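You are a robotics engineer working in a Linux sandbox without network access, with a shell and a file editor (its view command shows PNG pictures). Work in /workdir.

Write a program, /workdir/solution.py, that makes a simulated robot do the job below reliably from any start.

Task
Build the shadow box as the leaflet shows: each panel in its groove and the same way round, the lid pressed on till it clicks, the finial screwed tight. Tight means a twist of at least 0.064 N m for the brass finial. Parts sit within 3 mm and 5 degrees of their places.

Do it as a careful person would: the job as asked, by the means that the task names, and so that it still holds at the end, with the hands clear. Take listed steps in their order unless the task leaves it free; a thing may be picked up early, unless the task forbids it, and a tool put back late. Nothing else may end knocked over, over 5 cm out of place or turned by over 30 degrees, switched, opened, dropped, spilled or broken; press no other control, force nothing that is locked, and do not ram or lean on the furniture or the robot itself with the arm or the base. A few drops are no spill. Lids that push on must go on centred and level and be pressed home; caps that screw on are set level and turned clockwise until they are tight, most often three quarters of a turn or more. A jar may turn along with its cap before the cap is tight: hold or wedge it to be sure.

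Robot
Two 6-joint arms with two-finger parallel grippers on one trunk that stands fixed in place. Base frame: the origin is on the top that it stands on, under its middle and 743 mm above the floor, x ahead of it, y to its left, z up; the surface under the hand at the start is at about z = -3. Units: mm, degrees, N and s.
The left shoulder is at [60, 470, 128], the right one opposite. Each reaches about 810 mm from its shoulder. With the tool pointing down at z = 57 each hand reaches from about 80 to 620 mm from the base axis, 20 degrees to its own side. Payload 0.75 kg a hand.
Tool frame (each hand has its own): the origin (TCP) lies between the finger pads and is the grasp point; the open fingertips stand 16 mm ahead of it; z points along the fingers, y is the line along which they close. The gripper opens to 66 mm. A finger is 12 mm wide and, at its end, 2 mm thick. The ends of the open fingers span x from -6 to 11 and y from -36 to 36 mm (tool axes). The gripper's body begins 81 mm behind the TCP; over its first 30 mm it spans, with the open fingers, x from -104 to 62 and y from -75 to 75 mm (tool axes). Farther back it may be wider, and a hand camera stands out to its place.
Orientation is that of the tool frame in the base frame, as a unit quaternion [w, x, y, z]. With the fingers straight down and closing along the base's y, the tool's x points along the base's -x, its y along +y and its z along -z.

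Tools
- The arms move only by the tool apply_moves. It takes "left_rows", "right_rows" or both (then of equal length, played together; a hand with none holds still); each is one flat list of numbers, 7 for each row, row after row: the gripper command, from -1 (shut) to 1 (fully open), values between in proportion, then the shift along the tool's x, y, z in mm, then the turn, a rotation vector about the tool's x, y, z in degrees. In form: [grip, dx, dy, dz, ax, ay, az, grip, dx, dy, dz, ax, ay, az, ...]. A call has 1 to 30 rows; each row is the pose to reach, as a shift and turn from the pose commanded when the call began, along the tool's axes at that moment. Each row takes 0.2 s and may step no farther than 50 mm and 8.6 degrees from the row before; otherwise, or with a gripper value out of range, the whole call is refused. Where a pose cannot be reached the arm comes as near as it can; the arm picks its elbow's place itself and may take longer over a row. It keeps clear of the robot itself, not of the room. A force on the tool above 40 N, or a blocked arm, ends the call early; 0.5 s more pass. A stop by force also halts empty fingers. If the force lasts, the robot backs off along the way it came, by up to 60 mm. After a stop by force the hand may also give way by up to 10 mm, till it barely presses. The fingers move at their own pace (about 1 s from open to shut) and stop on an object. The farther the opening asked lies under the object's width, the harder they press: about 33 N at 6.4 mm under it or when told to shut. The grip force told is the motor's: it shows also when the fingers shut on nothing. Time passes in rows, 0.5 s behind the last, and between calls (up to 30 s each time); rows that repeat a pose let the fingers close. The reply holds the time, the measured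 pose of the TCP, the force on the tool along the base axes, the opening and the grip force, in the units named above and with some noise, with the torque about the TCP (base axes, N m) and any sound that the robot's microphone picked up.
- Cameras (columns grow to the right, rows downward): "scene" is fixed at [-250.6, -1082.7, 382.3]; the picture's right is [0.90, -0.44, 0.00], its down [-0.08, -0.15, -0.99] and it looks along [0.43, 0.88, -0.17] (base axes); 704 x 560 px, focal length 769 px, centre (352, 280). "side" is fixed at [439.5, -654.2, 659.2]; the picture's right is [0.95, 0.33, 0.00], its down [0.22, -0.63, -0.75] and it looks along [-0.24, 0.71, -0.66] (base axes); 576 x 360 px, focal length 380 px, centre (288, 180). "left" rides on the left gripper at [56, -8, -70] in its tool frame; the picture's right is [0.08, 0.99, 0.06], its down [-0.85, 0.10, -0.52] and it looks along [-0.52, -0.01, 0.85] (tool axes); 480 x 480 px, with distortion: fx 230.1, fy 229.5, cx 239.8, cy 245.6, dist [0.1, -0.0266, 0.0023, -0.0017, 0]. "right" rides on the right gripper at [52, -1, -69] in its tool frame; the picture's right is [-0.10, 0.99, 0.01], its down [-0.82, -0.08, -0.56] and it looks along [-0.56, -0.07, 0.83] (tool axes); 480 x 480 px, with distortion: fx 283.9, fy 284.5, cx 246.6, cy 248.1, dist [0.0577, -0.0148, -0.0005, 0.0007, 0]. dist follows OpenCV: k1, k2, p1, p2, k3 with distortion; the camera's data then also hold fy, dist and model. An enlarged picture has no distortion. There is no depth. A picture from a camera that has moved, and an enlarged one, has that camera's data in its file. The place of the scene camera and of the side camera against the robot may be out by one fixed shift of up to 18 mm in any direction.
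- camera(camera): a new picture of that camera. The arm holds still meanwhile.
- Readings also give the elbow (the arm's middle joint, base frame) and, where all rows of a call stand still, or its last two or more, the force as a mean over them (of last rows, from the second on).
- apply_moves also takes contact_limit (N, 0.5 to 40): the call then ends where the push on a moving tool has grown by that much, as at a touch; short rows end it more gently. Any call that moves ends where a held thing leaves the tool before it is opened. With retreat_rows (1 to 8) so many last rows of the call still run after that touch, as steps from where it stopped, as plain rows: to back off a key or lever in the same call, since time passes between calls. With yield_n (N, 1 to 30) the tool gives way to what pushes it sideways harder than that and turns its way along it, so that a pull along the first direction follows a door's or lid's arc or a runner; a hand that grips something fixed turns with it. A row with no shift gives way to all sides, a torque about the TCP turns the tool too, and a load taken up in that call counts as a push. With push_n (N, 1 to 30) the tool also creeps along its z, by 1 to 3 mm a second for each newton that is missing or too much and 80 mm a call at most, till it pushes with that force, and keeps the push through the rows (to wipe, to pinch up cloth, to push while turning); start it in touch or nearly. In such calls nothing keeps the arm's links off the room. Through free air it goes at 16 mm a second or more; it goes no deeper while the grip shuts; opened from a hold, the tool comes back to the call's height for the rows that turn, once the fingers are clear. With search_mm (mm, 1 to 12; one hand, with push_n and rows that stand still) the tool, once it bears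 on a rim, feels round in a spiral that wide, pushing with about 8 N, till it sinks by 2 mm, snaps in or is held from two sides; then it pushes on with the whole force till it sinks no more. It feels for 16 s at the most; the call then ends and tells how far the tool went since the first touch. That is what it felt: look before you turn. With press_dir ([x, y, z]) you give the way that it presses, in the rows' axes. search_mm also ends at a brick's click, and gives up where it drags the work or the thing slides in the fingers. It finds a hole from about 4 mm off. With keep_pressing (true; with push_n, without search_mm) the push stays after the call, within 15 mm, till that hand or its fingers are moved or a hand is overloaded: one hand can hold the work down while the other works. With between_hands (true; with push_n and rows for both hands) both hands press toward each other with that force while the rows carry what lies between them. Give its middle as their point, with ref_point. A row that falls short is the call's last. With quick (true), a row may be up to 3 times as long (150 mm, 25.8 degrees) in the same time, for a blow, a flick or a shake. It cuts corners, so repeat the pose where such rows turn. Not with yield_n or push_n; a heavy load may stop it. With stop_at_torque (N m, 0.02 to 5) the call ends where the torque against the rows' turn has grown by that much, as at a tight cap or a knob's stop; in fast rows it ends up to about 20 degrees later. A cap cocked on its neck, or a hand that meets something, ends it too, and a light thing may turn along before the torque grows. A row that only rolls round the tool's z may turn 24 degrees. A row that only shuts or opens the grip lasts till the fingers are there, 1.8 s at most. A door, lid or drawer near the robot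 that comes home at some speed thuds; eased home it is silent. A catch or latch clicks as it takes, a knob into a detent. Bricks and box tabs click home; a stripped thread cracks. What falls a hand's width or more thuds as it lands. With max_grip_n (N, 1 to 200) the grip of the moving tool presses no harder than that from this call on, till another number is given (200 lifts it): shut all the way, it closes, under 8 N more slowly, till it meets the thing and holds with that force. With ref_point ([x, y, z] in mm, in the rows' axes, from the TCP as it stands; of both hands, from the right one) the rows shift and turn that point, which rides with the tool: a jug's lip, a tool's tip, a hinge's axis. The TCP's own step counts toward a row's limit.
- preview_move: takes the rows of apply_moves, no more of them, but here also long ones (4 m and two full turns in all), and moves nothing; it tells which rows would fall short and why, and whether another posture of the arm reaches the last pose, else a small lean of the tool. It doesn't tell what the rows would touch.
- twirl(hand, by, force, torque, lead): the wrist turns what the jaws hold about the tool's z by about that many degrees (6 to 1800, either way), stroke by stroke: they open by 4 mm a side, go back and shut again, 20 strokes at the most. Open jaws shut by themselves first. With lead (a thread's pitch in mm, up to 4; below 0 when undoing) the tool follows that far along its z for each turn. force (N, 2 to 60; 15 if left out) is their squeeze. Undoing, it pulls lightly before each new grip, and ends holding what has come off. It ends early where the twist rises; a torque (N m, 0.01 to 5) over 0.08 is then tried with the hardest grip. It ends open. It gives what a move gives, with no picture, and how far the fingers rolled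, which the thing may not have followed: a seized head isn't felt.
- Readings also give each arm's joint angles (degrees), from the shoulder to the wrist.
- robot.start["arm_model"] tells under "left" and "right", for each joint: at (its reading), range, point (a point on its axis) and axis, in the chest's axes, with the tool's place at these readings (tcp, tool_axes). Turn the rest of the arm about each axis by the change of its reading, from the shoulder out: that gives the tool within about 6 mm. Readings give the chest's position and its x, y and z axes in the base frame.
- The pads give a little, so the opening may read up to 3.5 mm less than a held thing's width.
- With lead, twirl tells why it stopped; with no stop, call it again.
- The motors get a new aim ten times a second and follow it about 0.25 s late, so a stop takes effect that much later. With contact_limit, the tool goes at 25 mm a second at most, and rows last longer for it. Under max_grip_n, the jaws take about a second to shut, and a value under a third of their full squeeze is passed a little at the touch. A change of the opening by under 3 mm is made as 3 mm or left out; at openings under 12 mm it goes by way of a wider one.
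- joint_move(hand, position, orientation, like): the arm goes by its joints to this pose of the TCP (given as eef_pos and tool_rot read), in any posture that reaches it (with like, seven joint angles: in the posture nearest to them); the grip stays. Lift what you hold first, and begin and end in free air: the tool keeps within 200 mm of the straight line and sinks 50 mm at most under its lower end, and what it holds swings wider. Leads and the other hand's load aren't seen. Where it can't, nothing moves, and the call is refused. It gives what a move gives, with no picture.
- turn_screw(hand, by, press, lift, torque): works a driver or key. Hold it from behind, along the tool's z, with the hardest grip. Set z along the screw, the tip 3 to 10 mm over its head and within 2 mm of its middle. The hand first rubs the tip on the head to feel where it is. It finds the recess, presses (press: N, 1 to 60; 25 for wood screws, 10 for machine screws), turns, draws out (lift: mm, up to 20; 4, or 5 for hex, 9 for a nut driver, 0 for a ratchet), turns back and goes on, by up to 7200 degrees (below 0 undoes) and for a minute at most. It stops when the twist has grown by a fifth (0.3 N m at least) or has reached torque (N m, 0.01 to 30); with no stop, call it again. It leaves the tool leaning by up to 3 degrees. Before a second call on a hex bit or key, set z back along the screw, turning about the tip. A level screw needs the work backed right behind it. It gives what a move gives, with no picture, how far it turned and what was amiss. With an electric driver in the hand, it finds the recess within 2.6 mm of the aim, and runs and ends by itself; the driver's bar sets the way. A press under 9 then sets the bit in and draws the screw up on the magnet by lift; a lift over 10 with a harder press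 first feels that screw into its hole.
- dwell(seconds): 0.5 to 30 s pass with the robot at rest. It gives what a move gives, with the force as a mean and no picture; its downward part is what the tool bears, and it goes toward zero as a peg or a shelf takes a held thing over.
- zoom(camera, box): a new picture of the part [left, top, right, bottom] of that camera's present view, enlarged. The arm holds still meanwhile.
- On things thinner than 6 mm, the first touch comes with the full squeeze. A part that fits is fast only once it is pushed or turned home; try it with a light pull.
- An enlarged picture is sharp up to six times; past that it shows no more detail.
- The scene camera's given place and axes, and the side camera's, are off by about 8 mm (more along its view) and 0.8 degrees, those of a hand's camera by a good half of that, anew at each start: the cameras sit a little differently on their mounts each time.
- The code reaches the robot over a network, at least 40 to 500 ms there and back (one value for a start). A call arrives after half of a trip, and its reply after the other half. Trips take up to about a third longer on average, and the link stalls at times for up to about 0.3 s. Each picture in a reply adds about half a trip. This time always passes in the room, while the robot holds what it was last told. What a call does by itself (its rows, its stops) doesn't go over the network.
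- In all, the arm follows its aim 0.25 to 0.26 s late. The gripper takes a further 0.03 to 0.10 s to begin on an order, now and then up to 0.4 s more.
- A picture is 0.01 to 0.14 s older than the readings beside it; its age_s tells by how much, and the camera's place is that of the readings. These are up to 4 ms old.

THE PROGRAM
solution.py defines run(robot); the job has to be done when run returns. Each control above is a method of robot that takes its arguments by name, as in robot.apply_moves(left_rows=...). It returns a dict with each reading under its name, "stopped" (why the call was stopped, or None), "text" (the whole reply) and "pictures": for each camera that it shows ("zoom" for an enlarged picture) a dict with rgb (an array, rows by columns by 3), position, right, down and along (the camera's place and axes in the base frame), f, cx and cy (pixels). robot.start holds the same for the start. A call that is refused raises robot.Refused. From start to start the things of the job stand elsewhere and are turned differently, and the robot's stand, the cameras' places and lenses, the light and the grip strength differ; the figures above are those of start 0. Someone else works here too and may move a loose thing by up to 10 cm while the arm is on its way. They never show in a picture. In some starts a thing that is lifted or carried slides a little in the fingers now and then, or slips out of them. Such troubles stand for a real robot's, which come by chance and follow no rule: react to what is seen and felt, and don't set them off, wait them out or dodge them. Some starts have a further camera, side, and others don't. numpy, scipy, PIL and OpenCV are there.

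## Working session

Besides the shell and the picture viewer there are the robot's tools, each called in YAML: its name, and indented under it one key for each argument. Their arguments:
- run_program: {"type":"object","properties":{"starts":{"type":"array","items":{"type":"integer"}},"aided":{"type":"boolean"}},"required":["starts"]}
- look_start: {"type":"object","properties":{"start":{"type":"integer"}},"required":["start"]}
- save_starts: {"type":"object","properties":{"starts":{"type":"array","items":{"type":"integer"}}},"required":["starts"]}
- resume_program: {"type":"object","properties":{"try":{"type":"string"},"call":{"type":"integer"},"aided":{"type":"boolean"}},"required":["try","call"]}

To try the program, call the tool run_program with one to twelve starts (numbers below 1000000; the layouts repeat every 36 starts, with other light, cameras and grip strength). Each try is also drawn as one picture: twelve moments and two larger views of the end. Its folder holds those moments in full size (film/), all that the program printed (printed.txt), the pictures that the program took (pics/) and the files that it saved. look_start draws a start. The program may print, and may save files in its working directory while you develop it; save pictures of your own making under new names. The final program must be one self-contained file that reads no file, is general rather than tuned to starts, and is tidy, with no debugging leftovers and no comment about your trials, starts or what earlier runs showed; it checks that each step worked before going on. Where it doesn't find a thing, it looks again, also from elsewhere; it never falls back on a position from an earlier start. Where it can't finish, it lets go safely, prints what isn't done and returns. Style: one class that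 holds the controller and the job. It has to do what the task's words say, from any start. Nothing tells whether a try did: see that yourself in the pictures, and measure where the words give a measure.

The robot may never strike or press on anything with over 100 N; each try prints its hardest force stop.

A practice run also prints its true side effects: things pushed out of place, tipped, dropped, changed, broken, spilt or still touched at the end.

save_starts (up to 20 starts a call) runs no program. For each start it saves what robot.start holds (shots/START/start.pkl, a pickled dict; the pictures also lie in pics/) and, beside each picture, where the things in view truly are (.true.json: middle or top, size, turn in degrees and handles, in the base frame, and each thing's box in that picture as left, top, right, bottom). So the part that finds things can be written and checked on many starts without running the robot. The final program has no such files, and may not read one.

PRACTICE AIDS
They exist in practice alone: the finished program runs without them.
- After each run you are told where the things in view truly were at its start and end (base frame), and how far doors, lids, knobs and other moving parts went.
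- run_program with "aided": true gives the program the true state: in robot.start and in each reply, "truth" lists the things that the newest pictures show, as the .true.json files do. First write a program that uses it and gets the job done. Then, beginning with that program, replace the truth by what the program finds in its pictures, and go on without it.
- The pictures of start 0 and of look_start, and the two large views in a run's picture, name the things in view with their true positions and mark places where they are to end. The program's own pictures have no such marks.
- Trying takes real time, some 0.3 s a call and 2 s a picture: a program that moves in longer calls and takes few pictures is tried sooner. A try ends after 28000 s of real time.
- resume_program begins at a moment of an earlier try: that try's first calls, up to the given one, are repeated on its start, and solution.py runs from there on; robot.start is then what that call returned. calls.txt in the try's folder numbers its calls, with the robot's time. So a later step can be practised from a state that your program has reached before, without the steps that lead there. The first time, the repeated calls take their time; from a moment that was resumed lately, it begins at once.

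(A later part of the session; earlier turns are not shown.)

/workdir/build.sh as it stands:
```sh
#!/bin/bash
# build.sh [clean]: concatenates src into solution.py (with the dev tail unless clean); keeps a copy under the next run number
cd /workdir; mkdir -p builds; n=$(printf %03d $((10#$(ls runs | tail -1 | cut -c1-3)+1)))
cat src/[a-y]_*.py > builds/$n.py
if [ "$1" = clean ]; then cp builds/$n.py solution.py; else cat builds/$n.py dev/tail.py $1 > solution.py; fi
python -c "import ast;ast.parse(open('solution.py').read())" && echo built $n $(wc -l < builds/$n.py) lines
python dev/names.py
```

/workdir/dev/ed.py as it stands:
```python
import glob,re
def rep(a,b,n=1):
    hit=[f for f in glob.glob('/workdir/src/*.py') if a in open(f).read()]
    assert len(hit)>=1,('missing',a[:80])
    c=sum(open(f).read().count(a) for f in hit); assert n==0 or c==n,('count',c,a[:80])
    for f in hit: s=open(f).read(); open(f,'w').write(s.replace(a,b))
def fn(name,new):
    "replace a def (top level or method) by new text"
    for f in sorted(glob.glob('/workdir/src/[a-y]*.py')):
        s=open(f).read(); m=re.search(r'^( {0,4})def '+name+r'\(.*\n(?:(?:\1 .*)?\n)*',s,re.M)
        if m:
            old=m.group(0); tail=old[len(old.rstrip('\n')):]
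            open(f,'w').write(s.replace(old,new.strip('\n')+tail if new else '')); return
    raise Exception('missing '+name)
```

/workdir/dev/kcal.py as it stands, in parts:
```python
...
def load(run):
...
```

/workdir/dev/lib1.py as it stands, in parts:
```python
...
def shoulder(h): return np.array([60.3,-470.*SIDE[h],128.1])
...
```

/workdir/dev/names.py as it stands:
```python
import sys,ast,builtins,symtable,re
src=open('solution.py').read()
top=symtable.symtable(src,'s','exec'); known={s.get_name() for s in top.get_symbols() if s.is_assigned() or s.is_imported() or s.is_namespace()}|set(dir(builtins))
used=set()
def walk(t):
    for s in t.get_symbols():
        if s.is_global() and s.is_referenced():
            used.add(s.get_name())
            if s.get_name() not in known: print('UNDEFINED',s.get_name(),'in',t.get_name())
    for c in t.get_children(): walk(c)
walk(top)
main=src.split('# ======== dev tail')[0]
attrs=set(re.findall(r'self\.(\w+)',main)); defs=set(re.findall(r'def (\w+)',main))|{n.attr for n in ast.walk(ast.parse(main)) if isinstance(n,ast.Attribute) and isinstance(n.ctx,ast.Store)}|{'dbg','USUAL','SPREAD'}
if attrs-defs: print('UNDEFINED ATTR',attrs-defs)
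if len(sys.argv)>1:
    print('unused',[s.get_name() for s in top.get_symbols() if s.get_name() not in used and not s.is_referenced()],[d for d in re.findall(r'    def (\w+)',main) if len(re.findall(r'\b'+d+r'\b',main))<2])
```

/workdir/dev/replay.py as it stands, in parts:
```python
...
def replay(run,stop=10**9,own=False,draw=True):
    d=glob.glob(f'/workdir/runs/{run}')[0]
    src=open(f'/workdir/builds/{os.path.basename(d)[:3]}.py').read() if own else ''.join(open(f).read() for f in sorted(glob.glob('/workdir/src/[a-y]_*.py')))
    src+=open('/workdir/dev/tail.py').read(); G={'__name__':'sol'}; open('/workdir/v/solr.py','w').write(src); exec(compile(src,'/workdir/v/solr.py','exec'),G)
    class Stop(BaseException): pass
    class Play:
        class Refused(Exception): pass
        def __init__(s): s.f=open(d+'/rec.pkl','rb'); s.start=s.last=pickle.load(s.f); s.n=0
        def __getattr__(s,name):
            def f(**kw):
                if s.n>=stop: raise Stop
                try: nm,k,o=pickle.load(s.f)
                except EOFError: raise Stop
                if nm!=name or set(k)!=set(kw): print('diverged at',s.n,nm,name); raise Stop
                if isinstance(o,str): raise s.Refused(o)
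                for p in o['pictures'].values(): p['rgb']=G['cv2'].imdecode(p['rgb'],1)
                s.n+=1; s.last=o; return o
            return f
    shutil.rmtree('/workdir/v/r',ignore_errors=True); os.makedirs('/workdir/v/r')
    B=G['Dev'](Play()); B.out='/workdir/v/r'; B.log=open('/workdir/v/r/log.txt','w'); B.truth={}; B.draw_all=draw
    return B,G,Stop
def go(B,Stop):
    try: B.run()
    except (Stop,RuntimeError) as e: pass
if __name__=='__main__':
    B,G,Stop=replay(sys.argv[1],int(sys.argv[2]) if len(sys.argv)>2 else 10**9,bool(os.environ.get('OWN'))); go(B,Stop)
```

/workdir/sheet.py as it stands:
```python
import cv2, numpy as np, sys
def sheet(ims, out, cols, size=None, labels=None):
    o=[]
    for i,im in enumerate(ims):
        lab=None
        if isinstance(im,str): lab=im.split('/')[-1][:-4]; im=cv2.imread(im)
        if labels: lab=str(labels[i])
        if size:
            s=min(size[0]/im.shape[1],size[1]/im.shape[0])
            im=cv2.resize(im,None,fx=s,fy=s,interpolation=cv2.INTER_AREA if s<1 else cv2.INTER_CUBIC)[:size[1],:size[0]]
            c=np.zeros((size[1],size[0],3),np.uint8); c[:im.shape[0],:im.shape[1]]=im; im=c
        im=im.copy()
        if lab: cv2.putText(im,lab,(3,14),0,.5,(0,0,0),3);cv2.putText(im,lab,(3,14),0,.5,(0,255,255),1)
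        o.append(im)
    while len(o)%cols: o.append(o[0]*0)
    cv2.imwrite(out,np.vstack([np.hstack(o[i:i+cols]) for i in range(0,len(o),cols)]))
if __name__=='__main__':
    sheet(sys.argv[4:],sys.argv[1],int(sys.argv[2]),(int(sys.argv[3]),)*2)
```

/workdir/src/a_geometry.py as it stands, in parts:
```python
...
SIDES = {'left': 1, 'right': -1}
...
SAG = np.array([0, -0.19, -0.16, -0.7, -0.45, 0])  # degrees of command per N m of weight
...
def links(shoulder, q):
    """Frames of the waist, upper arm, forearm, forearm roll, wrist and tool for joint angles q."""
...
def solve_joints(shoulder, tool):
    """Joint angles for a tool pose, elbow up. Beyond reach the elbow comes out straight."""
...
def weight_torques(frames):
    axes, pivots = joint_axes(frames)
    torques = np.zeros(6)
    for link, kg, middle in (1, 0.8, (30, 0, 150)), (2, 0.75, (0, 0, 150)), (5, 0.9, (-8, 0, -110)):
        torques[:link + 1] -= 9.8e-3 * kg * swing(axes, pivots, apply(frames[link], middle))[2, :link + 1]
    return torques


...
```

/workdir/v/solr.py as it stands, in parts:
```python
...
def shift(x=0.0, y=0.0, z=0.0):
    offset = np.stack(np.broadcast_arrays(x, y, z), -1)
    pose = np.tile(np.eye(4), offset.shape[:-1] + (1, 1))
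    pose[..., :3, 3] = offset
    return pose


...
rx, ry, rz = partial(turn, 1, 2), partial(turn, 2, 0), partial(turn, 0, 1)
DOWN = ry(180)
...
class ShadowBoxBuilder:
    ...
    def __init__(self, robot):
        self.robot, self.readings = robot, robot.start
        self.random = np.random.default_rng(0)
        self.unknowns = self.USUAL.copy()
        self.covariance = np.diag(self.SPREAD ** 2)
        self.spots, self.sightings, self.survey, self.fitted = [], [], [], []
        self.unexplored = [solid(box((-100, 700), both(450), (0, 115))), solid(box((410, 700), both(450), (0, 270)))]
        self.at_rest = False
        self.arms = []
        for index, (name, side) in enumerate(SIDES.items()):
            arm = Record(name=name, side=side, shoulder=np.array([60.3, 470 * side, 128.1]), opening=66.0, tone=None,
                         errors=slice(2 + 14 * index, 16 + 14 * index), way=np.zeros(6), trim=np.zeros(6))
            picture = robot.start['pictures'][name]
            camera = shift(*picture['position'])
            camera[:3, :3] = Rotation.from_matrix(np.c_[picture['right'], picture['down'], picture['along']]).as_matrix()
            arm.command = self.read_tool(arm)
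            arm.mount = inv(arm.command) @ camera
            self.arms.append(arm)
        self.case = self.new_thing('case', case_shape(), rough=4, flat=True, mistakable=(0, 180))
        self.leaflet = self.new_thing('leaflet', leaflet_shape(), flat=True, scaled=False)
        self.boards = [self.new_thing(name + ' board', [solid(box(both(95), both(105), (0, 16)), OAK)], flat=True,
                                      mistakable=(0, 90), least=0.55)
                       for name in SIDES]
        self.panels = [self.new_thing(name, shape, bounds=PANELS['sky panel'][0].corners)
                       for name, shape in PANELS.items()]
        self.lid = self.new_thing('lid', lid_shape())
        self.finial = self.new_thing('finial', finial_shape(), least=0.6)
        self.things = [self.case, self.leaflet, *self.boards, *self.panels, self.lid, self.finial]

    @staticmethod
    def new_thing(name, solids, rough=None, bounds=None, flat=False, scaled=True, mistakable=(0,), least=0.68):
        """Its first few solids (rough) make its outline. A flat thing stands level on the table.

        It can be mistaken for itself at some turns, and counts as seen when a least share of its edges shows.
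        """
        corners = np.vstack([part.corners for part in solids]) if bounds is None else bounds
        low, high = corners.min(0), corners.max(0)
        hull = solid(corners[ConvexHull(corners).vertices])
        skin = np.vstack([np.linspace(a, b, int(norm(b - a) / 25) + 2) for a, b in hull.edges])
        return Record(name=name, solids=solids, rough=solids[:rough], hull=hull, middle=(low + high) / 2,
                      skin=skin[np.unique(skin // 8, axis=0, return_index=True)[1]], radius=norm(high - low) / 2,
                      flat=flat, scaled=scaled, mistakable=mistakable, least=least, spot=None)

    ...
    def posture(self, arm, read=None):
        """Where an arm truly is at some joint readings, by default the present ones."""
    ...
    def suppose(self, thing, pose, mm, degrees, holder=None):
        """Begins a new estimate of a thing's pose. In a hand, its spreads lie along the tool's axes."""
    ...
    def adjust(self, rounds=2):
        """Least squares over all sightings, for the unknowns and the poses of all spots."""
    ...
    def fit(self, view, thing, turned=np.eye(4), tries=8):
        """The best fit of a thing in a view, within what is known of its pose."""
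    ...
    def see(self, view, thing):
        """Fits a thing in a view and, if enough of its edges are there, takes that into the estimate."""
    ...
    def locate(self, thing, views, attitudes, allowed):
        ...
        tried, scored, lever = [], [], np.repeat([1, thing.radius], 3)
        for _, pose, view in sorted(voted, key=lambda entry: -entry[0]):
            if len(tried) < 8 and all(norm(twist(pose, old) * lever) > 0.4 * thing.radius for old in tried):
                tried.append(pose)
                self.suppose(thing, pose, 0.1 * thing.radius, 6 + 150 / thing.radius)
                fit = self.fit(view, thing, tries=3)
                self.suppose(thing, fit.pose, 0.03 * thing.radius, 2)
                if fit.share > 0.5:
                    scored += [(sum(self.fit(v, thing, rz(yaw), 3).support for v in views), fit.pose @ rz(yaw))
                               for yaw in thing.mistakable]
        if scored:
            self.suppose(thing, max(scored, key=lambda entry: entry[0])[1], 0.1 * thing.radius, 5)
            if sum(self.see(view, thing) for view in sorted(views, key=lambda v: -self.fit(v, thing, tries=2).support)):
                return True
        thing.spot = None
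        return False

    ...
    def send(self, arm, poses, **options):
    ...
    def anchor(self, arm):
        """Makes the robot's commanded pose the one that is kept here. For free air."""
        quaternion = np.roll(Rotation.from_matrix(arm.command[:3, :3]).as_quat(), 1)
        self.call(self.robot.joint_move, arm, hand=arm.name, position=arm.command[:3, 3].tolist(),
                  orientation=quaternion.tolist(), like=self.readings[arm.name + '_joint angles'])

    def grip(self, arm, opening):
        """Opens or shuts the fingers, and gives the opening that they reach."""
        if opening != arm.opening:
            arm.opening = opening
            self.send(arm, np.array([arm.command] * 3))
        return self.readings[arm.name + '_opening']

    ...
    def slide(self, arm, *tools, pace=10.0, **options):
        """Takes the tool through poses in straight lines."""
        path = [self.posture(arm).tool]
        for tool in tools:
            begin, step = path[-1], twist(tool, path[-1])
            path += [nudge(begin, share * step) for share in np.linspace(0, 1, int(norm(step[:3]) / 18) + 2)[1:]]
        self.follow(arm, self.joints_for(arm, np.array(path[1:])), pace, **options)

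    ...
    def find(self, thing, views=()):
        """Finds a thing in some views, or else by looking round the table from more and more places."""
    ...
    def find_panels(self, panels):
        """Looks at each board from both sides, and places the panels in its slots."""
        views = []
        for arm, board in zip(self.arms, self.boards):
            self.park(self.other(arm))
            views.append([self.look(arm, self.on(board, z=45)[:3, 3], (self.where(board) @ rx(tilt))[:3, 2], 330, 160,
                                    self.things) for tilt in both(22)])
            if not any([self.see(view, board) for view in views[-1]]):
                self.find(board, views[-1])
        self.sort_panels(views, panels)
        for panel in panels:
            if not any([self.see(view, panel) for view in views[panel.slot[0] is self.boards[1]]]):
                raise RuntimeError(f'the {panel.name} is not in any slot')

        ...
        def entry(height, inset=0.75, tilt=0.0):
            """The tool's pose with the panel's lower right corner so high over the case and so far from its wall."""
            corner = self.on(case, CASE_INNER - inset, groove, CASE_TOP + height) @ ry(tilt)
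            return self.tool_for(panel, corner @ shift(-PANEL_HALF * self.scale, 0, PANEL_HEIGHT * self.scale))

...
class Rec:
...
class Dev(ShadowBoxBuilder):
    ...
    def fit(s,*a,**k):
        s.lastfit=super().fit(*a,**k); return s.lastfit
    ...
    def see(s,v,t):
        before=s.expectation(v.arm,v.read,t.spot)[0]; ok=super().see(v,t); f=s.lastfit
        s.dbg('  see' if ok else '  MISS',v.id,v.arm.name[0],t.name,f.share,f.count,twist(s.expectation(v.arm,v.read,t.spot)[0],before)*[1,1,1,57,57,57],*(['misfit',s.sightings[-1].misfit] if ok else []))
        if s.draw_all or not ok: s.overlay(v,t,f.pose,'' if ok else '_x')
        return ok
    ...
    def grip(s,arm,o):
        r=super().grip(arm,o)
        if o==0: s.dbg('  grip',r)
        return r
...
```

View /workdir/v/a.jpg

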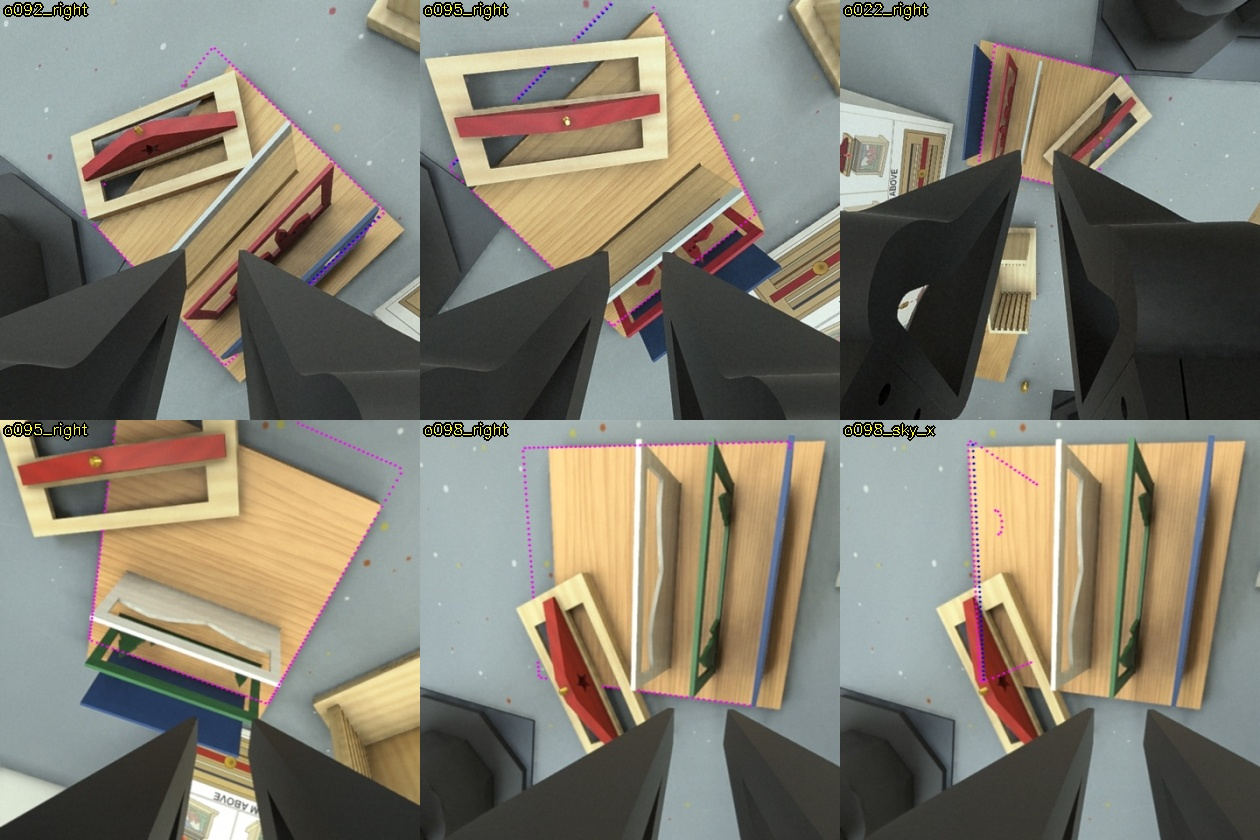

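```bash
cd /workdir && export OMP_NUM_THREADS=1 && python - <<'E'
import sys; sys.path.insert(0,'dev')
from ed import *
rep("flat=True, mistakable=(0, 180))","flat=True, mistakable=[rz(180)])")
rep("mistakable=(0, 90), least=0.55)","mistakable=[rz(90), shift(y=20), shift(y=-20)], least=0.55)")
rep("mistakable=(0,), least","mistakable=(), least")
rep("It can be mistaken for itself at some turns","It can be mistaken for itself in some other poses")
rep("""                    scored += [(sum(self.fit(v, thing, rz(yaw), 3).support for v in views), fit.pose @ rz(yaw))
                               for yaw in thing.mistakable]
        if scored:
            self.suppose(thing, max(scored, key=lambda entry: entry[0])[1], 0.1 * thing.radius, 5)
            if sum(self.see(view, thing) for view in sorted(views, key=lambda v: -self.fit(v, thing, tries=2).support)):
                return True
""","""                    scored += [(sum(self.fit(v, thing, change, 3).support for v in views), fit.pose @ change)
                               for change in (np.eye(4), *thing.mistakable)]
        if scored:
            self.suppose(thing, max(scored, key=lambda entry: entry[0])[1], 1 + 0.02 * thing.radius, 3)
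            best, *others = sorted(views, key=lambda v: -self.fit(v, thing, tries=2).support)
            if self.see(best, thing):
                thing.spot.spread[:2] *= 10
                self.adjust()
                for view in others:
                    self.see(view, thing)
                return True
""")
rep("""            if not any([self.see(view, board) for view in views[-1]]):
                self.find(board, views[-1])
""","""            self.find(board, views[-1])
""")
E
for r in 013_start24 013_start111; do python dev/replay.py $r; sed -n '/find_panels/,$p' v/r/log.txt | cut -c1-110; done
```

```text
diverged at 38 dwell apply_moves
diverged at 33 dwell apply_moves
```

```bash
cd /workdir && export OMP_NUM_THREADS=1 && python - <<'E'
s=open('dev/replay.py').read()
a=s.index("        def __init__(s): s.f"); b=s.index("    shutil.rmtree")
s=s[:a]+'''        def __init__(s):
            f=open(d+'/rec.pkl','rb'); s.start=s.last=s.read=pickle.load(f); s.n=0; s.R=[]
            try:
                while 1: s.R.append(pickle.load(f))
            except EOFError: s.R=[r for r in s.R if not isinstance(r[2],str)]
        def __getattr__(s,name):
            def f(**kw):
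                while 1:
                    if s.n>=min(stop,len(s.R)): raise Stop
                    nm,k,o=s.R[s.n]
                    if nm!=name and (nm=='zoom' or nm=='dwell' and name!='zoom'): return s.read
                    s.n+=1
                    if nm!='zoom': s.read=o
                    if nm==name: break
                o=dict(o); o['pictures']={k:{**p,'rgb':G['cv2'].imdecode(p['rgb'],1)} for k,p in o['pictures'].items()}
                s.last=o; return o
            return f
'''+s[b:]
open('dev/replay.py','w').write(s)
E
for r in 013_start24 013_start111; do python dev/replay.py $r; sed -n '/find_panels/,$p' v/r/log.txt | cut -c1-110; done; ./build.sh
```

```text
[82 t190] > find_panels cpu 23 scale 0.9455
[88 t209] > find left board cpu 23 scale 0.9455
[88 t209]   see 85 l left board 0.91 222 [ 9.   7.6 -0.   0.   0.  -0.1] misfit 0.98
[88 t209]   see 88 l left board 0.97 168 [ 0.5  0.2 -0.4 -0.  -0.   0. ] misfit 2.75
[95 t222] > find right board cpu 25 scale 0.9456
[95 t222]   see 95 r right board 0.73 208 [-0.1 -0.  -0.  -0.  -0.  -0. ] misfit 0.61
[95 t222]   see 92 r right board 0.98 129 [-0.1  0.4  0.1 -0.   0.   0. ] misfit 0.90
[95 t222]   see 92 r sky panel 1.00 91 [-1.   0.2 -0.1  0.1 -0.2 -0. ] misfit 0.17
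[95 t222]   see 95 r sky panel 0.92 48 [-0.1  0.1 -0.7 -0.1 -0.   0. ] misfit 0.17
[95 t222]   see 85 l hills panel 0.98 270 [-0.7 -0.  -0.2  0.  -0.2 -0.2] misfit 0.03
[95 t222]   see 88 l hills panel 0.97 312 [ 0.6 -0.  -0.8  0.   0.1  0. ] misfit 0.60
[95 t222]   see 92 r village panel 0.98 255 [-0.8  0.6  0.1 -0.1 -0.2 -0. ] misfit 0.05
[95 t222]   see 95 r village panel 0.84 175 [-0.3 -0.  -0.9 -0.1  0.1  0. ] misfit 1.98
[95 t222]   see 85 l forest panel 0.81 212 [-0.3 -0.1 -0.5  0.2  0.3 -0.1] misfit 0.23
[95 t222]   see 88 l forest panel 0.98 269 [ 0.4 -0.1 -0.4 -0.1 -0.3 -0. ] misfit 0.34
[95 t222]   see 85 l stag panel 0.76 324 [-0.4 -0.1 -0.4  0.1 -0.1 -0.1] misfit 0.03
[95 t222]   see 88 l stag panel 0.77 337 [ 0.3  0.1 -0.6 -0.  -0.1 -0. ] misfit 0.55
[95 t222]   see 92 r clear pane 0.97 142 [-0.7  0.2  0.5 -0.1 -0.2 -0.2] misfit 1.99
[95 t222]   see 95 r clear pane 1.00 135 [-0.5  0.3 -1.3 -0.   0.4  0. ] misfit 2.10
[95 t222] > find finial cpu 35 scale 0.9462
[85 t167] > find_panels cpu 27 scale 1.0578
[91 t186] > find left board cpu 27 scale 1.0578
[91 t186]   see 91 l left board 0.95 190 [-0.1  0.2 -0.2 -0.  -0.   0. ] misfit 2.62
[91 t186]   see 88 l left board 0.91 186 [-0.7  0.3 -0.3  0.  -0.  -0. ] misfit 3.41
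[98 t197] > find right board cpu 29 scale 1.0583
[98 t197]   see 98 r right board 0.97 237 [-0.1  0.  -0.1 -0.  -0.   0. ] misfit 0.69
[98 t197]   see 95 r right board 0.76 274 [-0.5 -0.1 -0.2  0.  -0.   0. ] misfit 2.72
[98 t197]   see 95 r sky panel 0.78 103 [-0.1  0.7 -0.9 -0.  -0.1 -0.1] misfit 0.38
[98 t197]   see 98 r sky panel 0.87 149 [ 0.  -0.1 -0.   0.1  0.1  0.1] misfit 0.18
[98 t197]   see 95 r hills panel 0.93 307 [-1.   0.5 -0.3 -0.2 -0.4  0.1] misfit 0.17
[98 t197]   see 98 r hills panel 0.98 354 [ 0.5  0.  -0.5 -0.2  0.1 -0.1] misfit 0.79
[98 t197]   see 88 l village panel 0.85 367 [-0.6  0.  -0.5  0.2 -0.5 -0. ] misfit 0.03
[98 t197]   see 91 l village panel 0.96 237 [ 0.5  0.  -0.5 -0.   0.2  0. ] misfit 0.60
[98 t197]   see 95 r forest panel 0.82 220 [-1.  -0.4  0.3 -0.2  0.4  0.1] misfit 0.39
[98 t197]   see 98 r forest panel 0.93 321 [ 0.8  0.4 -0.9 -0.1 -0.4 -0.1] misfit 0.90
[98 t197]   see 88 l stag panel 0.73 383 [-0.8 -0.4  0.   0.3 -0.2 -0. ] misfit 0.13
[98 t197]   see 91 l stag panel 0.75 405 [ 0.5  0.4 -1.  -0.3 -0.  -0.1] misfit 0.91
[98 t197]   see 88 l clear pane 1.00 206 [-0.6  0.  -0.1 -0.1  0.8 -0.1] misfit 0.63
[98 t197]   see 91 l clear pane 0.99 218 [ 0.5  0.  -0.8  0.  -0.5 -0. ] misfit 1.75
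[98 t197] > find finial cpu 40 scale 1.0599
built 014 1227 lines
```

run_program:
  starts: [24,111]
  aided: true

```text
start 24: the program ran to its end; ended at 382 s after 160 calls; force stops 0; side effects: shadow sky is still touched; picture: runs/014_start24/film.png
truly, at the start (base frame, mm): grooved case middle [276.0, -17.0, 52.0], turned -87.0 degrees; sky panel middle [326.0, -300.0, 49.0], turned 80.0 degrees; hills panel middle [399.0, 212.0, 49.0], turned -102.0 degrees; village panel middle [289.0, -294.0, 49.0], turned 81.0 degrees; forest panel middle [445.0, 203.0, 49.0], turned 78.0 degrees; stag panel middle [352.0, 222.0, 49.0], turned -102.0 degrees; clear pane middle [251.0, -287.0, 49.0], turned -100.0 degrees; gabled lid middle [152.0, -272.0, 38.0], turned -131.0 degrees; brass finial middle [242.0, 340.0, 7.0], turned -10.0 degrees; slotted board middle [375.0, 217.0, 5.0], turned -102.0 degrees; shadow box leaflet middle [525.0, -96.0, 130.0], turned -104.0 degrees; panel board middle [246.0, -287.0, 5.0], turned -100.0 degrees
truly, at the end (base frame, mm): grooved case middle [197.0, 3.0, 52.0], turned -1.0 degrees; sky panel middle [198.0, 27.0, 175.0], turned 0.0 degrees; hills panel middle [399.0, 212.0, 49.0], turned -102.0 degrees; village panel middle [288.0, -295.0, 49.0], turned 80.0 degrees; forest panel middle [445.0, 203.0, 49.0], turned 78.0 degrees; stag panel middle [352.0, 222.0, 49.0], turned -102.0 degrees; clear pane middle [250.0, -288.0, 49.0], turned -100.0 degrees; gabled lid middle [151.0, -272.0, 38.0], turned -132.0 degrees; brass finial middle [242.0, 340.0, 7.0], turned -10.0 degrees; slotted board middle [375.0, 217.0, 5.0], turned -102.0 degrees; shadow box leaflet middle [525.0, -96.0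, 130.0], turned -104.0 degrees; panel board middle [245.0, -287.0, 5.0], turned -100.0 degrees
ERR the sky panel did not enter its groove

start 111: the program ran to its end; ended at 208 s after 102 calls; force stops 0; side effects: none; picture: runs/014_start111/film.png
truly, at the start (base frame, mm): grooved case middle [299.0, 51.0, 57.0], turned -28.0 degrees; sky panel middle [393.0, -177.0, 53.0], turned 97.0 degrees; hills panel middle [309.0, -188.0, 53.0], turned 97.0 degrees; village panel middle [332.0, 306.0, 53.0], turned 98.0 degrees; forest panel middle [351.0, -182.0, 53.0], turned 97.0 degrees; stag panel middle [227.0, 291.0, 53.0], turned 98.0 degrees; clear pane middle [279.0, 298.0, 53.0], turned 98.0 degrees; gabled lid middle [239.0, -291.0, 37.0], turned -58.0 degrees; brass finial middle [93.0, 286.0, 7.0], turned -171.0 degrees; shadow box leaflet middle [521.0, 50.0, 129.0], turned -86.0 degrees; panel board middle [304.0, -188.0, 5.0], turned -83.0 degrees; slotted board middle [253.0, 294.0, 5.0], turned -82.0 degrees
truly, at the end (base frame, mm): grooved case middle [299.0, 51.0, 57.0], turned -28.0 degrees; sky panel middle [393.0, -177.0, 53.0], turned 97.0 degrees; hills panel middle [309.0, -188.0, 53.0], turned 97.0 degrees; village panel middle [332.0, 306.0, 53.0], turned 98.0 degrees; forest panel middle [351.0, -182.0, 53.0], turned 97.0 degrees; stag panel middle [227.0, 291.0, 53.0], turned 98.0 degrees; clear pane middle [279.0, 298.0, 53.0], turned 98.0 degrees; gabled lid middle [239.0, -291.0, 37.0], turned -58.0 degrees; brass finial middle [93.0, 286.0, 7.0], turned -171.0 degrees; panel board middle [304.0, -188.0, 5.0], turned -83.0 degrees; slotted board middle [253.0, 294.0, 5.0], turned -82.0 degrees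; shadow box leaflet middle [521.0, 50.0, 129.0], turned -86.0 degrees
ERR the sky panel is not in any slot
```

```bash
cd /workdir && for r in runs/014_*; do echo == $r; sed -n '/find finial/,$p' $r/log.txt | cut -c1-150 | head -70; done
```

```text
== runs/014_start111
== runs/014_start24
[98 t244] > find finial cpu 36 scale 0.9467
[104 t263]   see 104 l finial 0.68 125 [-0.1  0.  -0.4 -0.1  0.2 -0.7] misfit 0.32
[104 t263]   MISS 101 l finial 0.16 113 [0. 0. 0. 0. 0. 0.]
[104 t263] > place_case cpu 39 scale 0.9467
[106 t272] > pick left case cpu 39 scale 0.9467
[110 t279]   see 110 l case 0.81 392 [ 0.1 -0.2  0.1  0.  -0.   0. ] misfit 0.55
[112 t284]   settle 1 [ 0.1 -0.7 -0.3]
[113 t286]   settle 1 [-0.7  0.7  0.1]
[114 t288]   grip 3.30
[118 t302]   settle 1 [1.5 1.1 2.5]
[119 t304] > let_go left cpu 40 scale 0.9466
[124 t311]   see 124 l case 0.96 587 [-0.2  0.5  0.   0.   0.  -0.4] misfit 0.06
[124 t311] > fit_panel sky panel cpu 40 scale 0.9466
[124 t311] > pick right sky panel cpu 40 scale 0.9466
[130 t324]   see 130 r sky panel 0.99 158 [ 0.2  0.6  0.2  0.  -0.   0.1] misfit 0.91
[133 t330]   settle 2 [-0.1 -0.1  0.4]
[134 t332]   settle 1 [ 0.1 -0.   0.4]
[135 t334]   grip 1.60
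[141 t349]   see 141 l sky panel 0.98 175 [ 1.6  0.1 -1.5  0.1 -0.  -0.3] misfit 0.62
[141 t349]   see 141 l case 0.93 529 [ 0.3  0.3  0.1  0.  -0.  -0.1] misfit 1.66
[143 t353]   settle 2 [ 0.8 -1.2  1.1]
[147 t362]   see 147 l sky panel 0.97 165 [0.1 0.  0.1 0.  0.  0.1] misfit 0.34
[147 t362]   see 147 l case 0.98 453 [ 0.1  0.2  0.1  0.  -0.   0. ] misfit 1.09
[154 t372]   settle 7 [-1.4  1.5  0.1 -1.4  1.7 -0.4]
[155 t374] in [-69.6   1.2   8.3  62.6   2.   -1.4]
[156 t375] slid [-69.    0.4   8.4  63.2   2.   -1. ]
[157 t377] down [-58.7   0.5  -9.1  73.8   0.3 -13.5]
[159 t379]   see 159 l sky panel 0.97 136 [0.1 0.  0.2 0.1 7.3 0. ] misfit 0.34
[159 t379]   see 159 l case 0.84 429 [ 0.5  1.4  0.1  0.  -0.  -1.2] misfit 0.85
[159 t379] seen [-70.8  -2.5   0.7  60.    0.2 -20.6]
[160 t382] FAIL fit_panel the sky panel did not enter its groove
[160 t382] END cpu 41
```

```bash
cd /workdir && tail -12 runs/014_start111/log.txt | cut -c1-120; OWN=1 python dev/replay.py 014_start24; python sheet.py v/a.jpg 3 420 v/r/o141_sky.jpg v/r/o147_case.jpg v/r/o159_sky.jpg v/r/o104_finial.jpg v/r/o101_finial_x.jpg $(ls runs/014_start111/o*sky_x.jpg | tail -1)
```

```text
[88 t168] > find_panels cpu 27 scale 1.0551
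[94 t191] > find left board cpu 27 scale 1.0551
[94 t191]   see 91 l left board 0.92 311 [ 0.1 -0.3 -0.3 -0.   0.  -0. ] misfit 8.35
[94 t191]   see 94 l left board 0.93 170 [ 0.1  0.8 -0.4 -0.  -0.  -0. ] misfit 2.79
[102 t208] > find right board cpu 29 scale 1.0559
[102 t208]   see 98 r right board 0.86 200 [-11.2   9.2  -0.1  -0.   -0.   -0. ] misfit 1.92
[102 t208]   MISS 102 r right board 0.36 312 [0. 0. 0. 0. 0. 0.]
[102 t208]   MISS 98 r sky panel 0.11 177 [0. 0. 0. 0. 0. 0.]
[102 t208]   MISS 102 r sky panel 0.12 152 [0. 0. 0. 0. 0. 0.]
[102 t208] FAIL find_panels the sky panel is not in any slot
[102 t208] FAIL take_stock the sky panel is not in any slot
[102 t208] END cpu 39
```

View /workdir/v/a.jpg

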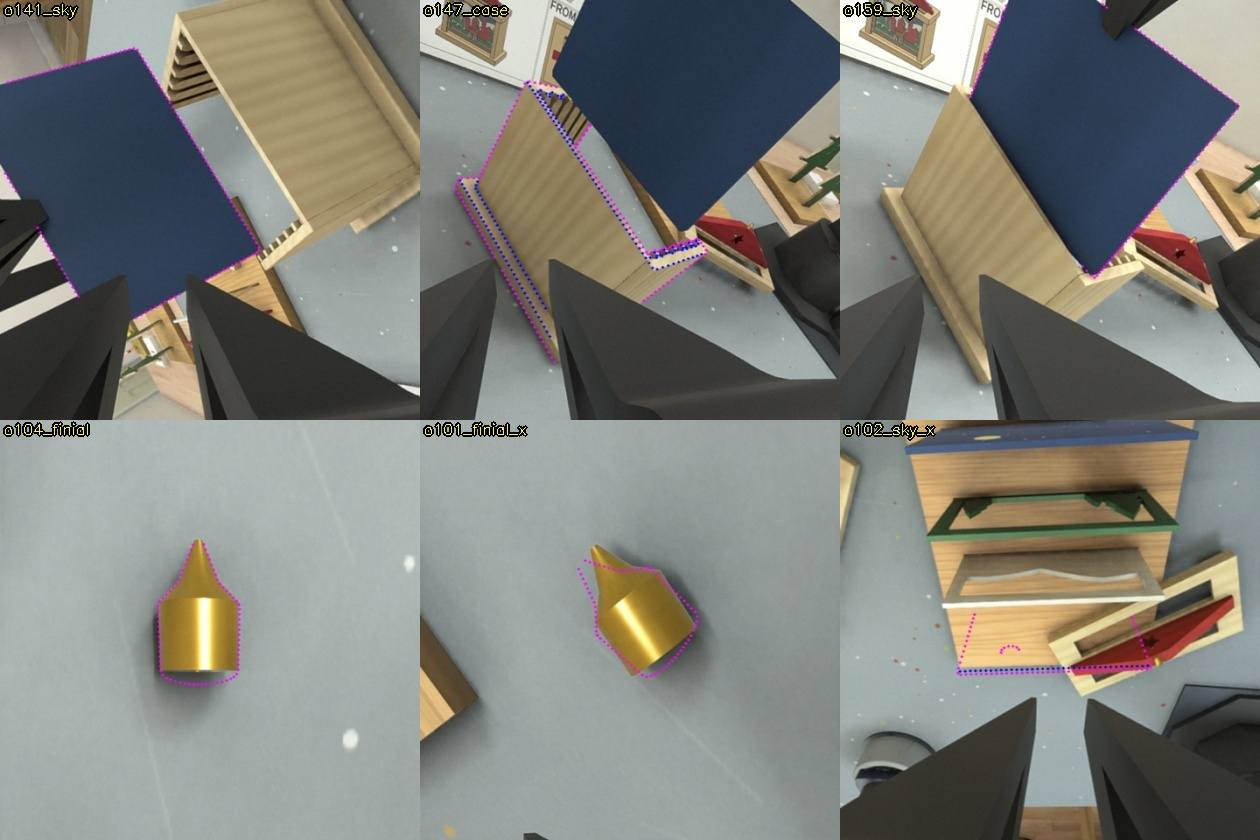

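```bash
cd /workdir && cat > dev/rec.py <<'E'
"joint command vs reading for each move of a recorded run"
import sys,glob,pickle; sys.path[:0]=['/workdir/dev','/workdir']
exec(open('/workdir/src/a_geometry.py').read())
np.set_printoptions(suppress=True,precision=2,linewidth=220)
def load(run):
    f=open(glob.glob(f'/workdir/runs/{run}')[0]+'/rec.pkl','rb'); st=pickle.load(f); R=[]
    try:
        while 1: R.append(pickle.load(f))
    except EOFError: return st,[r for r in R if not isinstance(r[2],str)]
def pose(p,q):
    T=shift(*p); T[:3,:3]=Rotation.from_quat(np.roll(q,-1)).as_matrix(); return T
def rd(o,a): return pose(o[a+'_eef_pos'],o[a+'_tool_rot'])
SH={a:np.array([60.3,470*s,128.1]) for a,s in SIDES.items()}
def moves(run):
    st,R=load(run); C={a:rd(st,a) for a in SIDES}; out=[]; last=st
    for n,(nm,k,o) in enumerate(R,1):
        for a in SIDES:
            if nm=='joint_move' and k['hand']==a: C[a]=pose(k['position'],k['orientation'])
            if a+'_rows' in k:
                r=np.reshape(k[a+'_rows'],(-1,7)); S=shift(*r[:,1:4].T); S[:,:3,:3]=Rotation.from_rotvec(r[:,4:],degrees=True).as_matrix()
                P=C[a]@S; q=solve_joints(SH[a],rd(o,a))
                out.append(Record(n=n,a=a,c0=solve_joints(SH[a],C[a]),path=solve_joints(SH[a],P),q0=solve_joints(SH[a],rd(last,a)),q=q,tau=weight_torques(links(SH[a],q)),o=o,k=k,T=rd(o,a),C=P[-1])); C[a]=P[-1]
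        if nm!='zoom': last=o
    return out
if __name__=='__main__':
    for m in moves(sys.argv[1]):
        if int(sys.argv[2])<=m.n<=int(sys.argv[3]): print(m.n,m.a[0],len(m.path),'dc',m.path[-1]-m.c0,'c-q',m.path[-1]-m.q,'F',np.array(m.o[m.a+'_wrist_force']))
E
python dev/rec.py 014_start24 132 160; python - <<'E'
import sys; sys.path.insert(0,'/workdir/dev')
from rec import *
m=[m for m in moves('014_start24') if m.n==154][0]; print(m.q,m.tau,SAG*m.tau)
E
```

```text
132 r 7 dc [ 0.05  2.4   7.2  -0.03 -9.62  0.  ] c-q [-0.25 -0.27  0.15 -0.02 -0.38 -0.38] F [-0.3  0.8  1.3]
133 r 2 dc [-0.02  0.06  0.3  -0.13 -0.23 -0.09] c-q [-0.24 -0.2  -0.01 -0.02 -0.27 -0.57] F [0.1 1.4 0.7]
134 r 5 dc [-0.01  2.17  3.71  0.01 -5.87  0.  ] c-q [-0.21 -0.1  -0.13 -0.05 -0.02 -0.37] F [0.7 2.  0.8]
135 r 3 dc [-0.  0.  0.  0.  0.  0.] c-q [-0.22 -0.17 -0.15 -0.06  0.07 -0.38] F [-0.3 -0.1  1.2]
136 r 16 dc [ -0.02  -6.26 -19.32   0.03  23.82   0.02] c-q [-0.13 -0.98 -0.98 -0.07 -0.18 -0.25] F [-0.8  0.2 -3.2]
137 r 16 dc [ 41.7   48.35 -71.91  -0.32  24.03 122.27] c-q [ 0.21 -1.71  1.5  -0.04 -1.44  0.53] F [-1.6 -4.7 -2.4]
138 l 3 dc [0. 0. 0. 0. 0. 0.] c-q [-0.08 -0.64 -0.78  0.02 -0.22 -0.68] F [ 0.1  0.1 -1.4]
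139 l 14 dc [ 14.66  26.48  10.69 -61.43 -19.68  79.21] c-q [ 0.26 -0.28  0.03 -0.82 -0.15  0.6 ] F [-0.1  0.3  1.3]
142 r 3 dc [-2.38  0.95  0.81  4.33 -0.03 -1.01] c-q [-0.15 -1.09  0.38  0.21 -0.15 -0.54] F [0.7 1.8 1. ]
143 r 2 dc [ 0.15  0.04  0.45  0.1  -0.08 -0.28] c-q [-0.04 -1.11  0.44  0.4  -0.48 -0.26] F [-0.4 -3.7 -2. ]
144 l 20 dc [-62.12 -17.07  36.09 105.29 -18.14 -10.42] c-q [-0.23 -0.95  0.08  0.67 -0.21 -0.34] F [ 0.3 -2.6 -0.4]
145 l 9 dc [-24.85  -6.83  14.43  42.12  -7.26  -4.17] c-q [ 0.18 -0.76 -0.28  0.79 -0.48 -0.07] F [-0.6 -2.3 -1.4]
148 r 2 dc [ 0.09 -2.26  3.88 -0.11 -2.52 -0.06] c-q [ 0.11 -2.43  0.64  0.07 -0.58 -0.27] F [1.3 7.  1.7]
149 r 2 dc [ 0.24 -0.31  0.32 -0.12 -0.32  0.29] c-q [ 0.29 -2.2   0.17  0.02 -0.4   0.01] F [1.9 6.4 3.2]
150 r 2 dc [ 0.11  0.39 -0.83 -0.04  0.03  0.27] c-q [ 0.25 -1.67 -0.64 -0.06 -0.41  0.11] F [-0.8 -2.6 -2.4]
151 r 2 dc [-0.21  0.76 -0.22 -0.09 -0.   -0.13] c-q [ 0.07 -0.97 -0.91 -0.16  0.16  0.02] F [-0.8 -4.  -0.6]
152 r 2 dc [-0.17  0.13 -0.25 -0.09  0.45 -0.03] c-q [-0.09 -0.88 -0.99  0.13 -0.   -0.03] F [-1.1 -3.5 -2.5]
153 r 2 dc [-0.15  0.1  -0.13  0.36 -0.04 -0.05] c-q [-0.26 -0.97 -0.76 -0.04 -0.11 -0.16] F [-1.3 -3.5 -2.3]
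154 r 2 dc [-0.11 -0.16  0.47 -0.28 -0.11 -0.25] c-q [-0.35 -1.31 -0.1  -0.35 -0.12 -0.4 ] F [0.5 4.  1.7]
155 r 3 dc [-0.   -2.15  4.67 -0.11 -3.06 -0.36] c-q [-0.34 -1.43 -0.28 -0.5   0.07 -0.31] F [0.3 6.3 4.3]
156 r 4 dc [-0.4   1.4  -1.51  0.    0.49 -0.37] c-q [-0.75 -0.23 -1.38 -0.36  0.25 -0.32] F [-3.8 -6.  -1.8]
157 r 7 dc [ 1.66 -3.71  8.77 -2.05 -6.03  0.97] c-q [ 0.85 -1.88  0.89 -0.22 -0.63  0.59] F [3.4 4.5 3.9]
160 r 5 dc [ -0.69   4.84 -14.75   0.2    9.69  -0.25] c-q [-0.1  -0.44 -1.23  0.17  0.16  0.13] F [-1.3 -5.2 -2.3]
[ 72.27  39.9   31.53   4.65 109.43  76.65] [0.   8.35 3.56 0.01 0.01 0.  ] [ 0.   -1.59 -0.57 -0.   -0.    0.  ]
```

```bash
cd /workdir && python - <<'E'
import sys; sys.path.insert(0,'/workdir/dev')
from rec import *
for m in moves('014_start24'):
    if 132<=m.n and m.a=='right':
        j=np.array(m.o['right_joint angles']); print(m.n,m.o['right_eef_pos'],m.o['right_tool_rot'],j,'q',m.q,'c',m.path[-1])
E
```

```text
132 [326.6, -294.9, 135.3] [0.005, -0.623, 0.783, 0.005] [ 33.   -5.    0.  113.9   0.6  70.6 -44.3] q [ 32.93  -5.1  114.01   0.66  70.57 -44.3 ] c [ 32.69  -5.37 114.17   0.64  70.19 -44.68]
133 [325.9, -296.0, 133.1] [0.004, -0.622, 0.783, 0.004] [ 32.9  -5.    0.  114.3   0.6  70.3 -44.4] q [ 32.91  -5.11 114.47   0.53  70.23 -44.19] c [ 32.67  -5.31 114.46   0.52  69.96 -44.76]
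134 [326.0, -296.1, 103.2] [0.006, -0.623, 0.783, 0.004] [ 32.9  -2.9   0.  118.    0.6  64.3 -44.4] q [ 32.88  -3.04 118.3    0.58  64.11 -44.39] c [ 32.67  -3.14 118.17   0.53  64.09 -44.76]
135 [326.1, -296.0, 102.7] [0.006, -0.623, 0.783, 0.004] [ 32.9  -2.9   0.  118.1   0.6  64.1 -44.4] q [ 32.88  -2.98 118.32   0.58  64.01 -44.39] c [ 32.67  -3.14 118.17   0.53  64.09 -44.76]
136 [325.7, -296.5, 226.6] [0.005, -0.624, 0.781, 0.005] [ 32.7  -8.3   0.   99.7   0.6  88.1 -44.7] q [ 32.78  -8.43  99.84   0.63  88.08 -44.49] c [ 32.64  -9.4   98.85   0.56  87.9  -44.74]
137 [200.8, 27.6, 238.5] [-0.001, 0.024, 1.0, 0.005] [ 74.1  40.7   0.   25.3   0.3 113.4  77. ] q [ 74.13  40.65  25.44   0.28 113.38  77.  ] c [ 74.34  38.94  26.95   0.24 111.94  77.53]
142 [206.4, 28.5, 226.7] [-0.035, 0.029, 0.999, 0.006] [ 72.1  41.    0.   27.3   4.4 112.   76.9] q [ 72.11  40.98  27.37   4.36 112.05  77.06] c [ 71.96  39.9   27.75   4.57 111.9   76.52]
143 [205.9, 27.2, 224.2] [-0.036, 0.024, 0.999, 0.0] [ 72.1  41.4   0.   27.1   4.4 112.6  76.4] q [ 72.15  41.05  27.77   4.28 112.3   76.49] c [ 72.12  39.93  28.2    4.68 111.82  76.23]
148 [205.7, 28.0, 214.7] [-0.039, 0.025, 0.999, -0.002] [ 72.1  40.3   0.   31.2   4.6 110.   76.4] q [ 72.1   40.11  31.45   4.49 109.88  76.44] c [ 72.21  37.68  32.08   4.56 109.3   76.17]
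149 [205.2, 27.6, 215.7] [-0.038, 0.025, 0.999, 0.0] [ 72.1  39.8   0.   31.8   4.6 109.6  76.4] q [ 72.16  39.57  32.24   4.43 109.38  76.45] c [ 72.44  37.37  32.4    4.45 108.97  76.46]
150 [203.7, 27.7, 217.1] [-0.038, 0.025, 0.999, 0.001] [ 72.2  39.8   0.   31.5   4.6 109.8  76.6] q [ 72.3   39.43  32.21   4.47 109.42  76.62] c [ 72.56  37.76  31.57   4.4  109.01  76.72]
151 [204.4, 29.6, 216.3] [-0.037, 0.025, 0.999, 0.005] [ 72.2  39.8   0.   31.7   4.6 109.2  76.6] q [ 72.29  39.49  32.26   4.47 108.84  76.58] c [ 72.35  38.52  31.35   4.31 109.    76.59]
152 [205.2, 27.5, 216.7] [-0.035, 0.026, 0.999, 0.0] [ 72.2  39.8   0.   31.6   4.2 109.7  76.6] q [ 72.28  39.53  32.09   4.09 109.46  76.58] c [ 72.18  38.65  31.1    4.22 109.46  76.56]
153 [203.6, 28.7, 216.9] [-0.039, 0.025, 0.999, 0.002] [ 72.2  39.8   0.   31.6   4.7 109.6  76.6] q [ 72.29  39.72  31.73   4.62 109.53  76.67] c [ 72.03  38.75  30.97   4.58 109.42  76.5 ]
154 [204.0, 29.6, 216.2] [-0.039, 0.025, 0.999, 0.003] [ 72.2  39.8   0.   31.7   4.7 109.2  76.5] q [ 72.27  39.9   31.53   4.65 109.43  76.65] c [ 71.92  38.59  31.43   4.31 109.31  76.25]
155 [203.3, 28.7, 210.4] [-0.039, 0.023, 0.999, 0.007] [ 72.2  38.    0.   36.2   4.7 106.3  76.1] q [ 72.26  37.87  36.39   4.7  106.18  76.2 ] c [ 71.92  36.44  36.1    4.2  106.25  75.89]
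156 [203.7, 28.6, 210.7] [-0.038, 0.02, 0.999, 0.006] [ 72.2  38.2   0.   35.7   4.6 106.6  75.8] q [ 72.27  38.06  35.98   4.56 106.49  75.84] c [ 71.53  37.83  34.6    4.2  106.74  75.52]
157 [210.2, 27.4, 195.9] [-0.019, 0.027, 0.999, 0.007] [ 72.3  36.2   0.   42.1   2.4 101.5  75.9] q [ 72.34  36.01  42.47   2.36 101.35  75.9 ] c [ 73.19  34.13  43.36   2.15 100.71  76.49]
160 [208.8, 27.4, 228.5] [-0.016, 0.024, 1.0, 0.009] [ 72.5  39.8   0.   29.2   2.3 110.5  76. ] q [ 72.59  39.41  29.85   2.18 110.25  76.1 ] c [ 72.49  38.96  28.62   2.35 110.4   76.24]
```

```bash
cd /workdir && cat dev/plot.py && cat > dev/x.py <<'E'
def run(robot):
    B=Dev(Rec(robot)); B.log=open('log.txt','w'); B.truth={}
    for arm in B.arms:
        x, y = B.posture(arm).tool[:2, 3] * 0.85 + arm.shoulder[:2] * 0.15
        B.slide(arm, shift(x, y, 305) @ DOWN, shift(240, 290 * arm.side, 330) @ DOWN, pace=40); B.anchor(arm); B.grip(arm,0)
    arm=B.arms[1]
    B.slide(arm,shift(200,-20,240)@DOWN,pace=30); B.slide(arm,shift(200,-20,225)@DOWN)
    c=solve_joints(arm.shoulder,arm.command); print(B.robot.n)
    for j in range(6):
        st=[.12,.2,.2,.12,.12,.2][j]
        for s in [1]*14+[-1]*26+[1]*12:
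            c[j]+=s*st; B.send(arm,links(arm.shoulder,c[None])[5])
E
./build.sh dev/x.py
```

```text
import cv2,numpy as np
def plot(series,size=(400,220),title='',line=True):
    im=np.full((size[1],size[0],3),255,np.uint8); series=[np.c_[np.arange(len(s)),s] if np.ndim(s)==1 else np.array(s,float) for s in series]
    A=np.vstack(series); lo,hi=A.min(0),A.max(0)+1e-9
    for s,c in zip(series,[(255,0,0),(0,0,255),(0,160,0),(0,0,0),(200,0,200),(0,160,200)]*5):
        p=((s-lo)/(hi-lo)*[size[0]-20,30-size[1]]+[10,size[1]-10]).astype(np.int32)
        if line: cv2.polylines(im,[p],False,c,1,cv2.LINE_AA)
        else:
            for x in p: cv2.circle(im,tuple(x.tolist()),2,c,-1)
    cv2.putText(im,f'{title} x[{lo[0]:.1f},{hi[0]:.1f}] y[{lo[1]:.2f},{hi[1]:.2f}]',(5,12),0,.42,(0,0,0),1); cv2.rectangle(im,(0,0),size,(0,0,0)); return im
built 015 1227 lines
```

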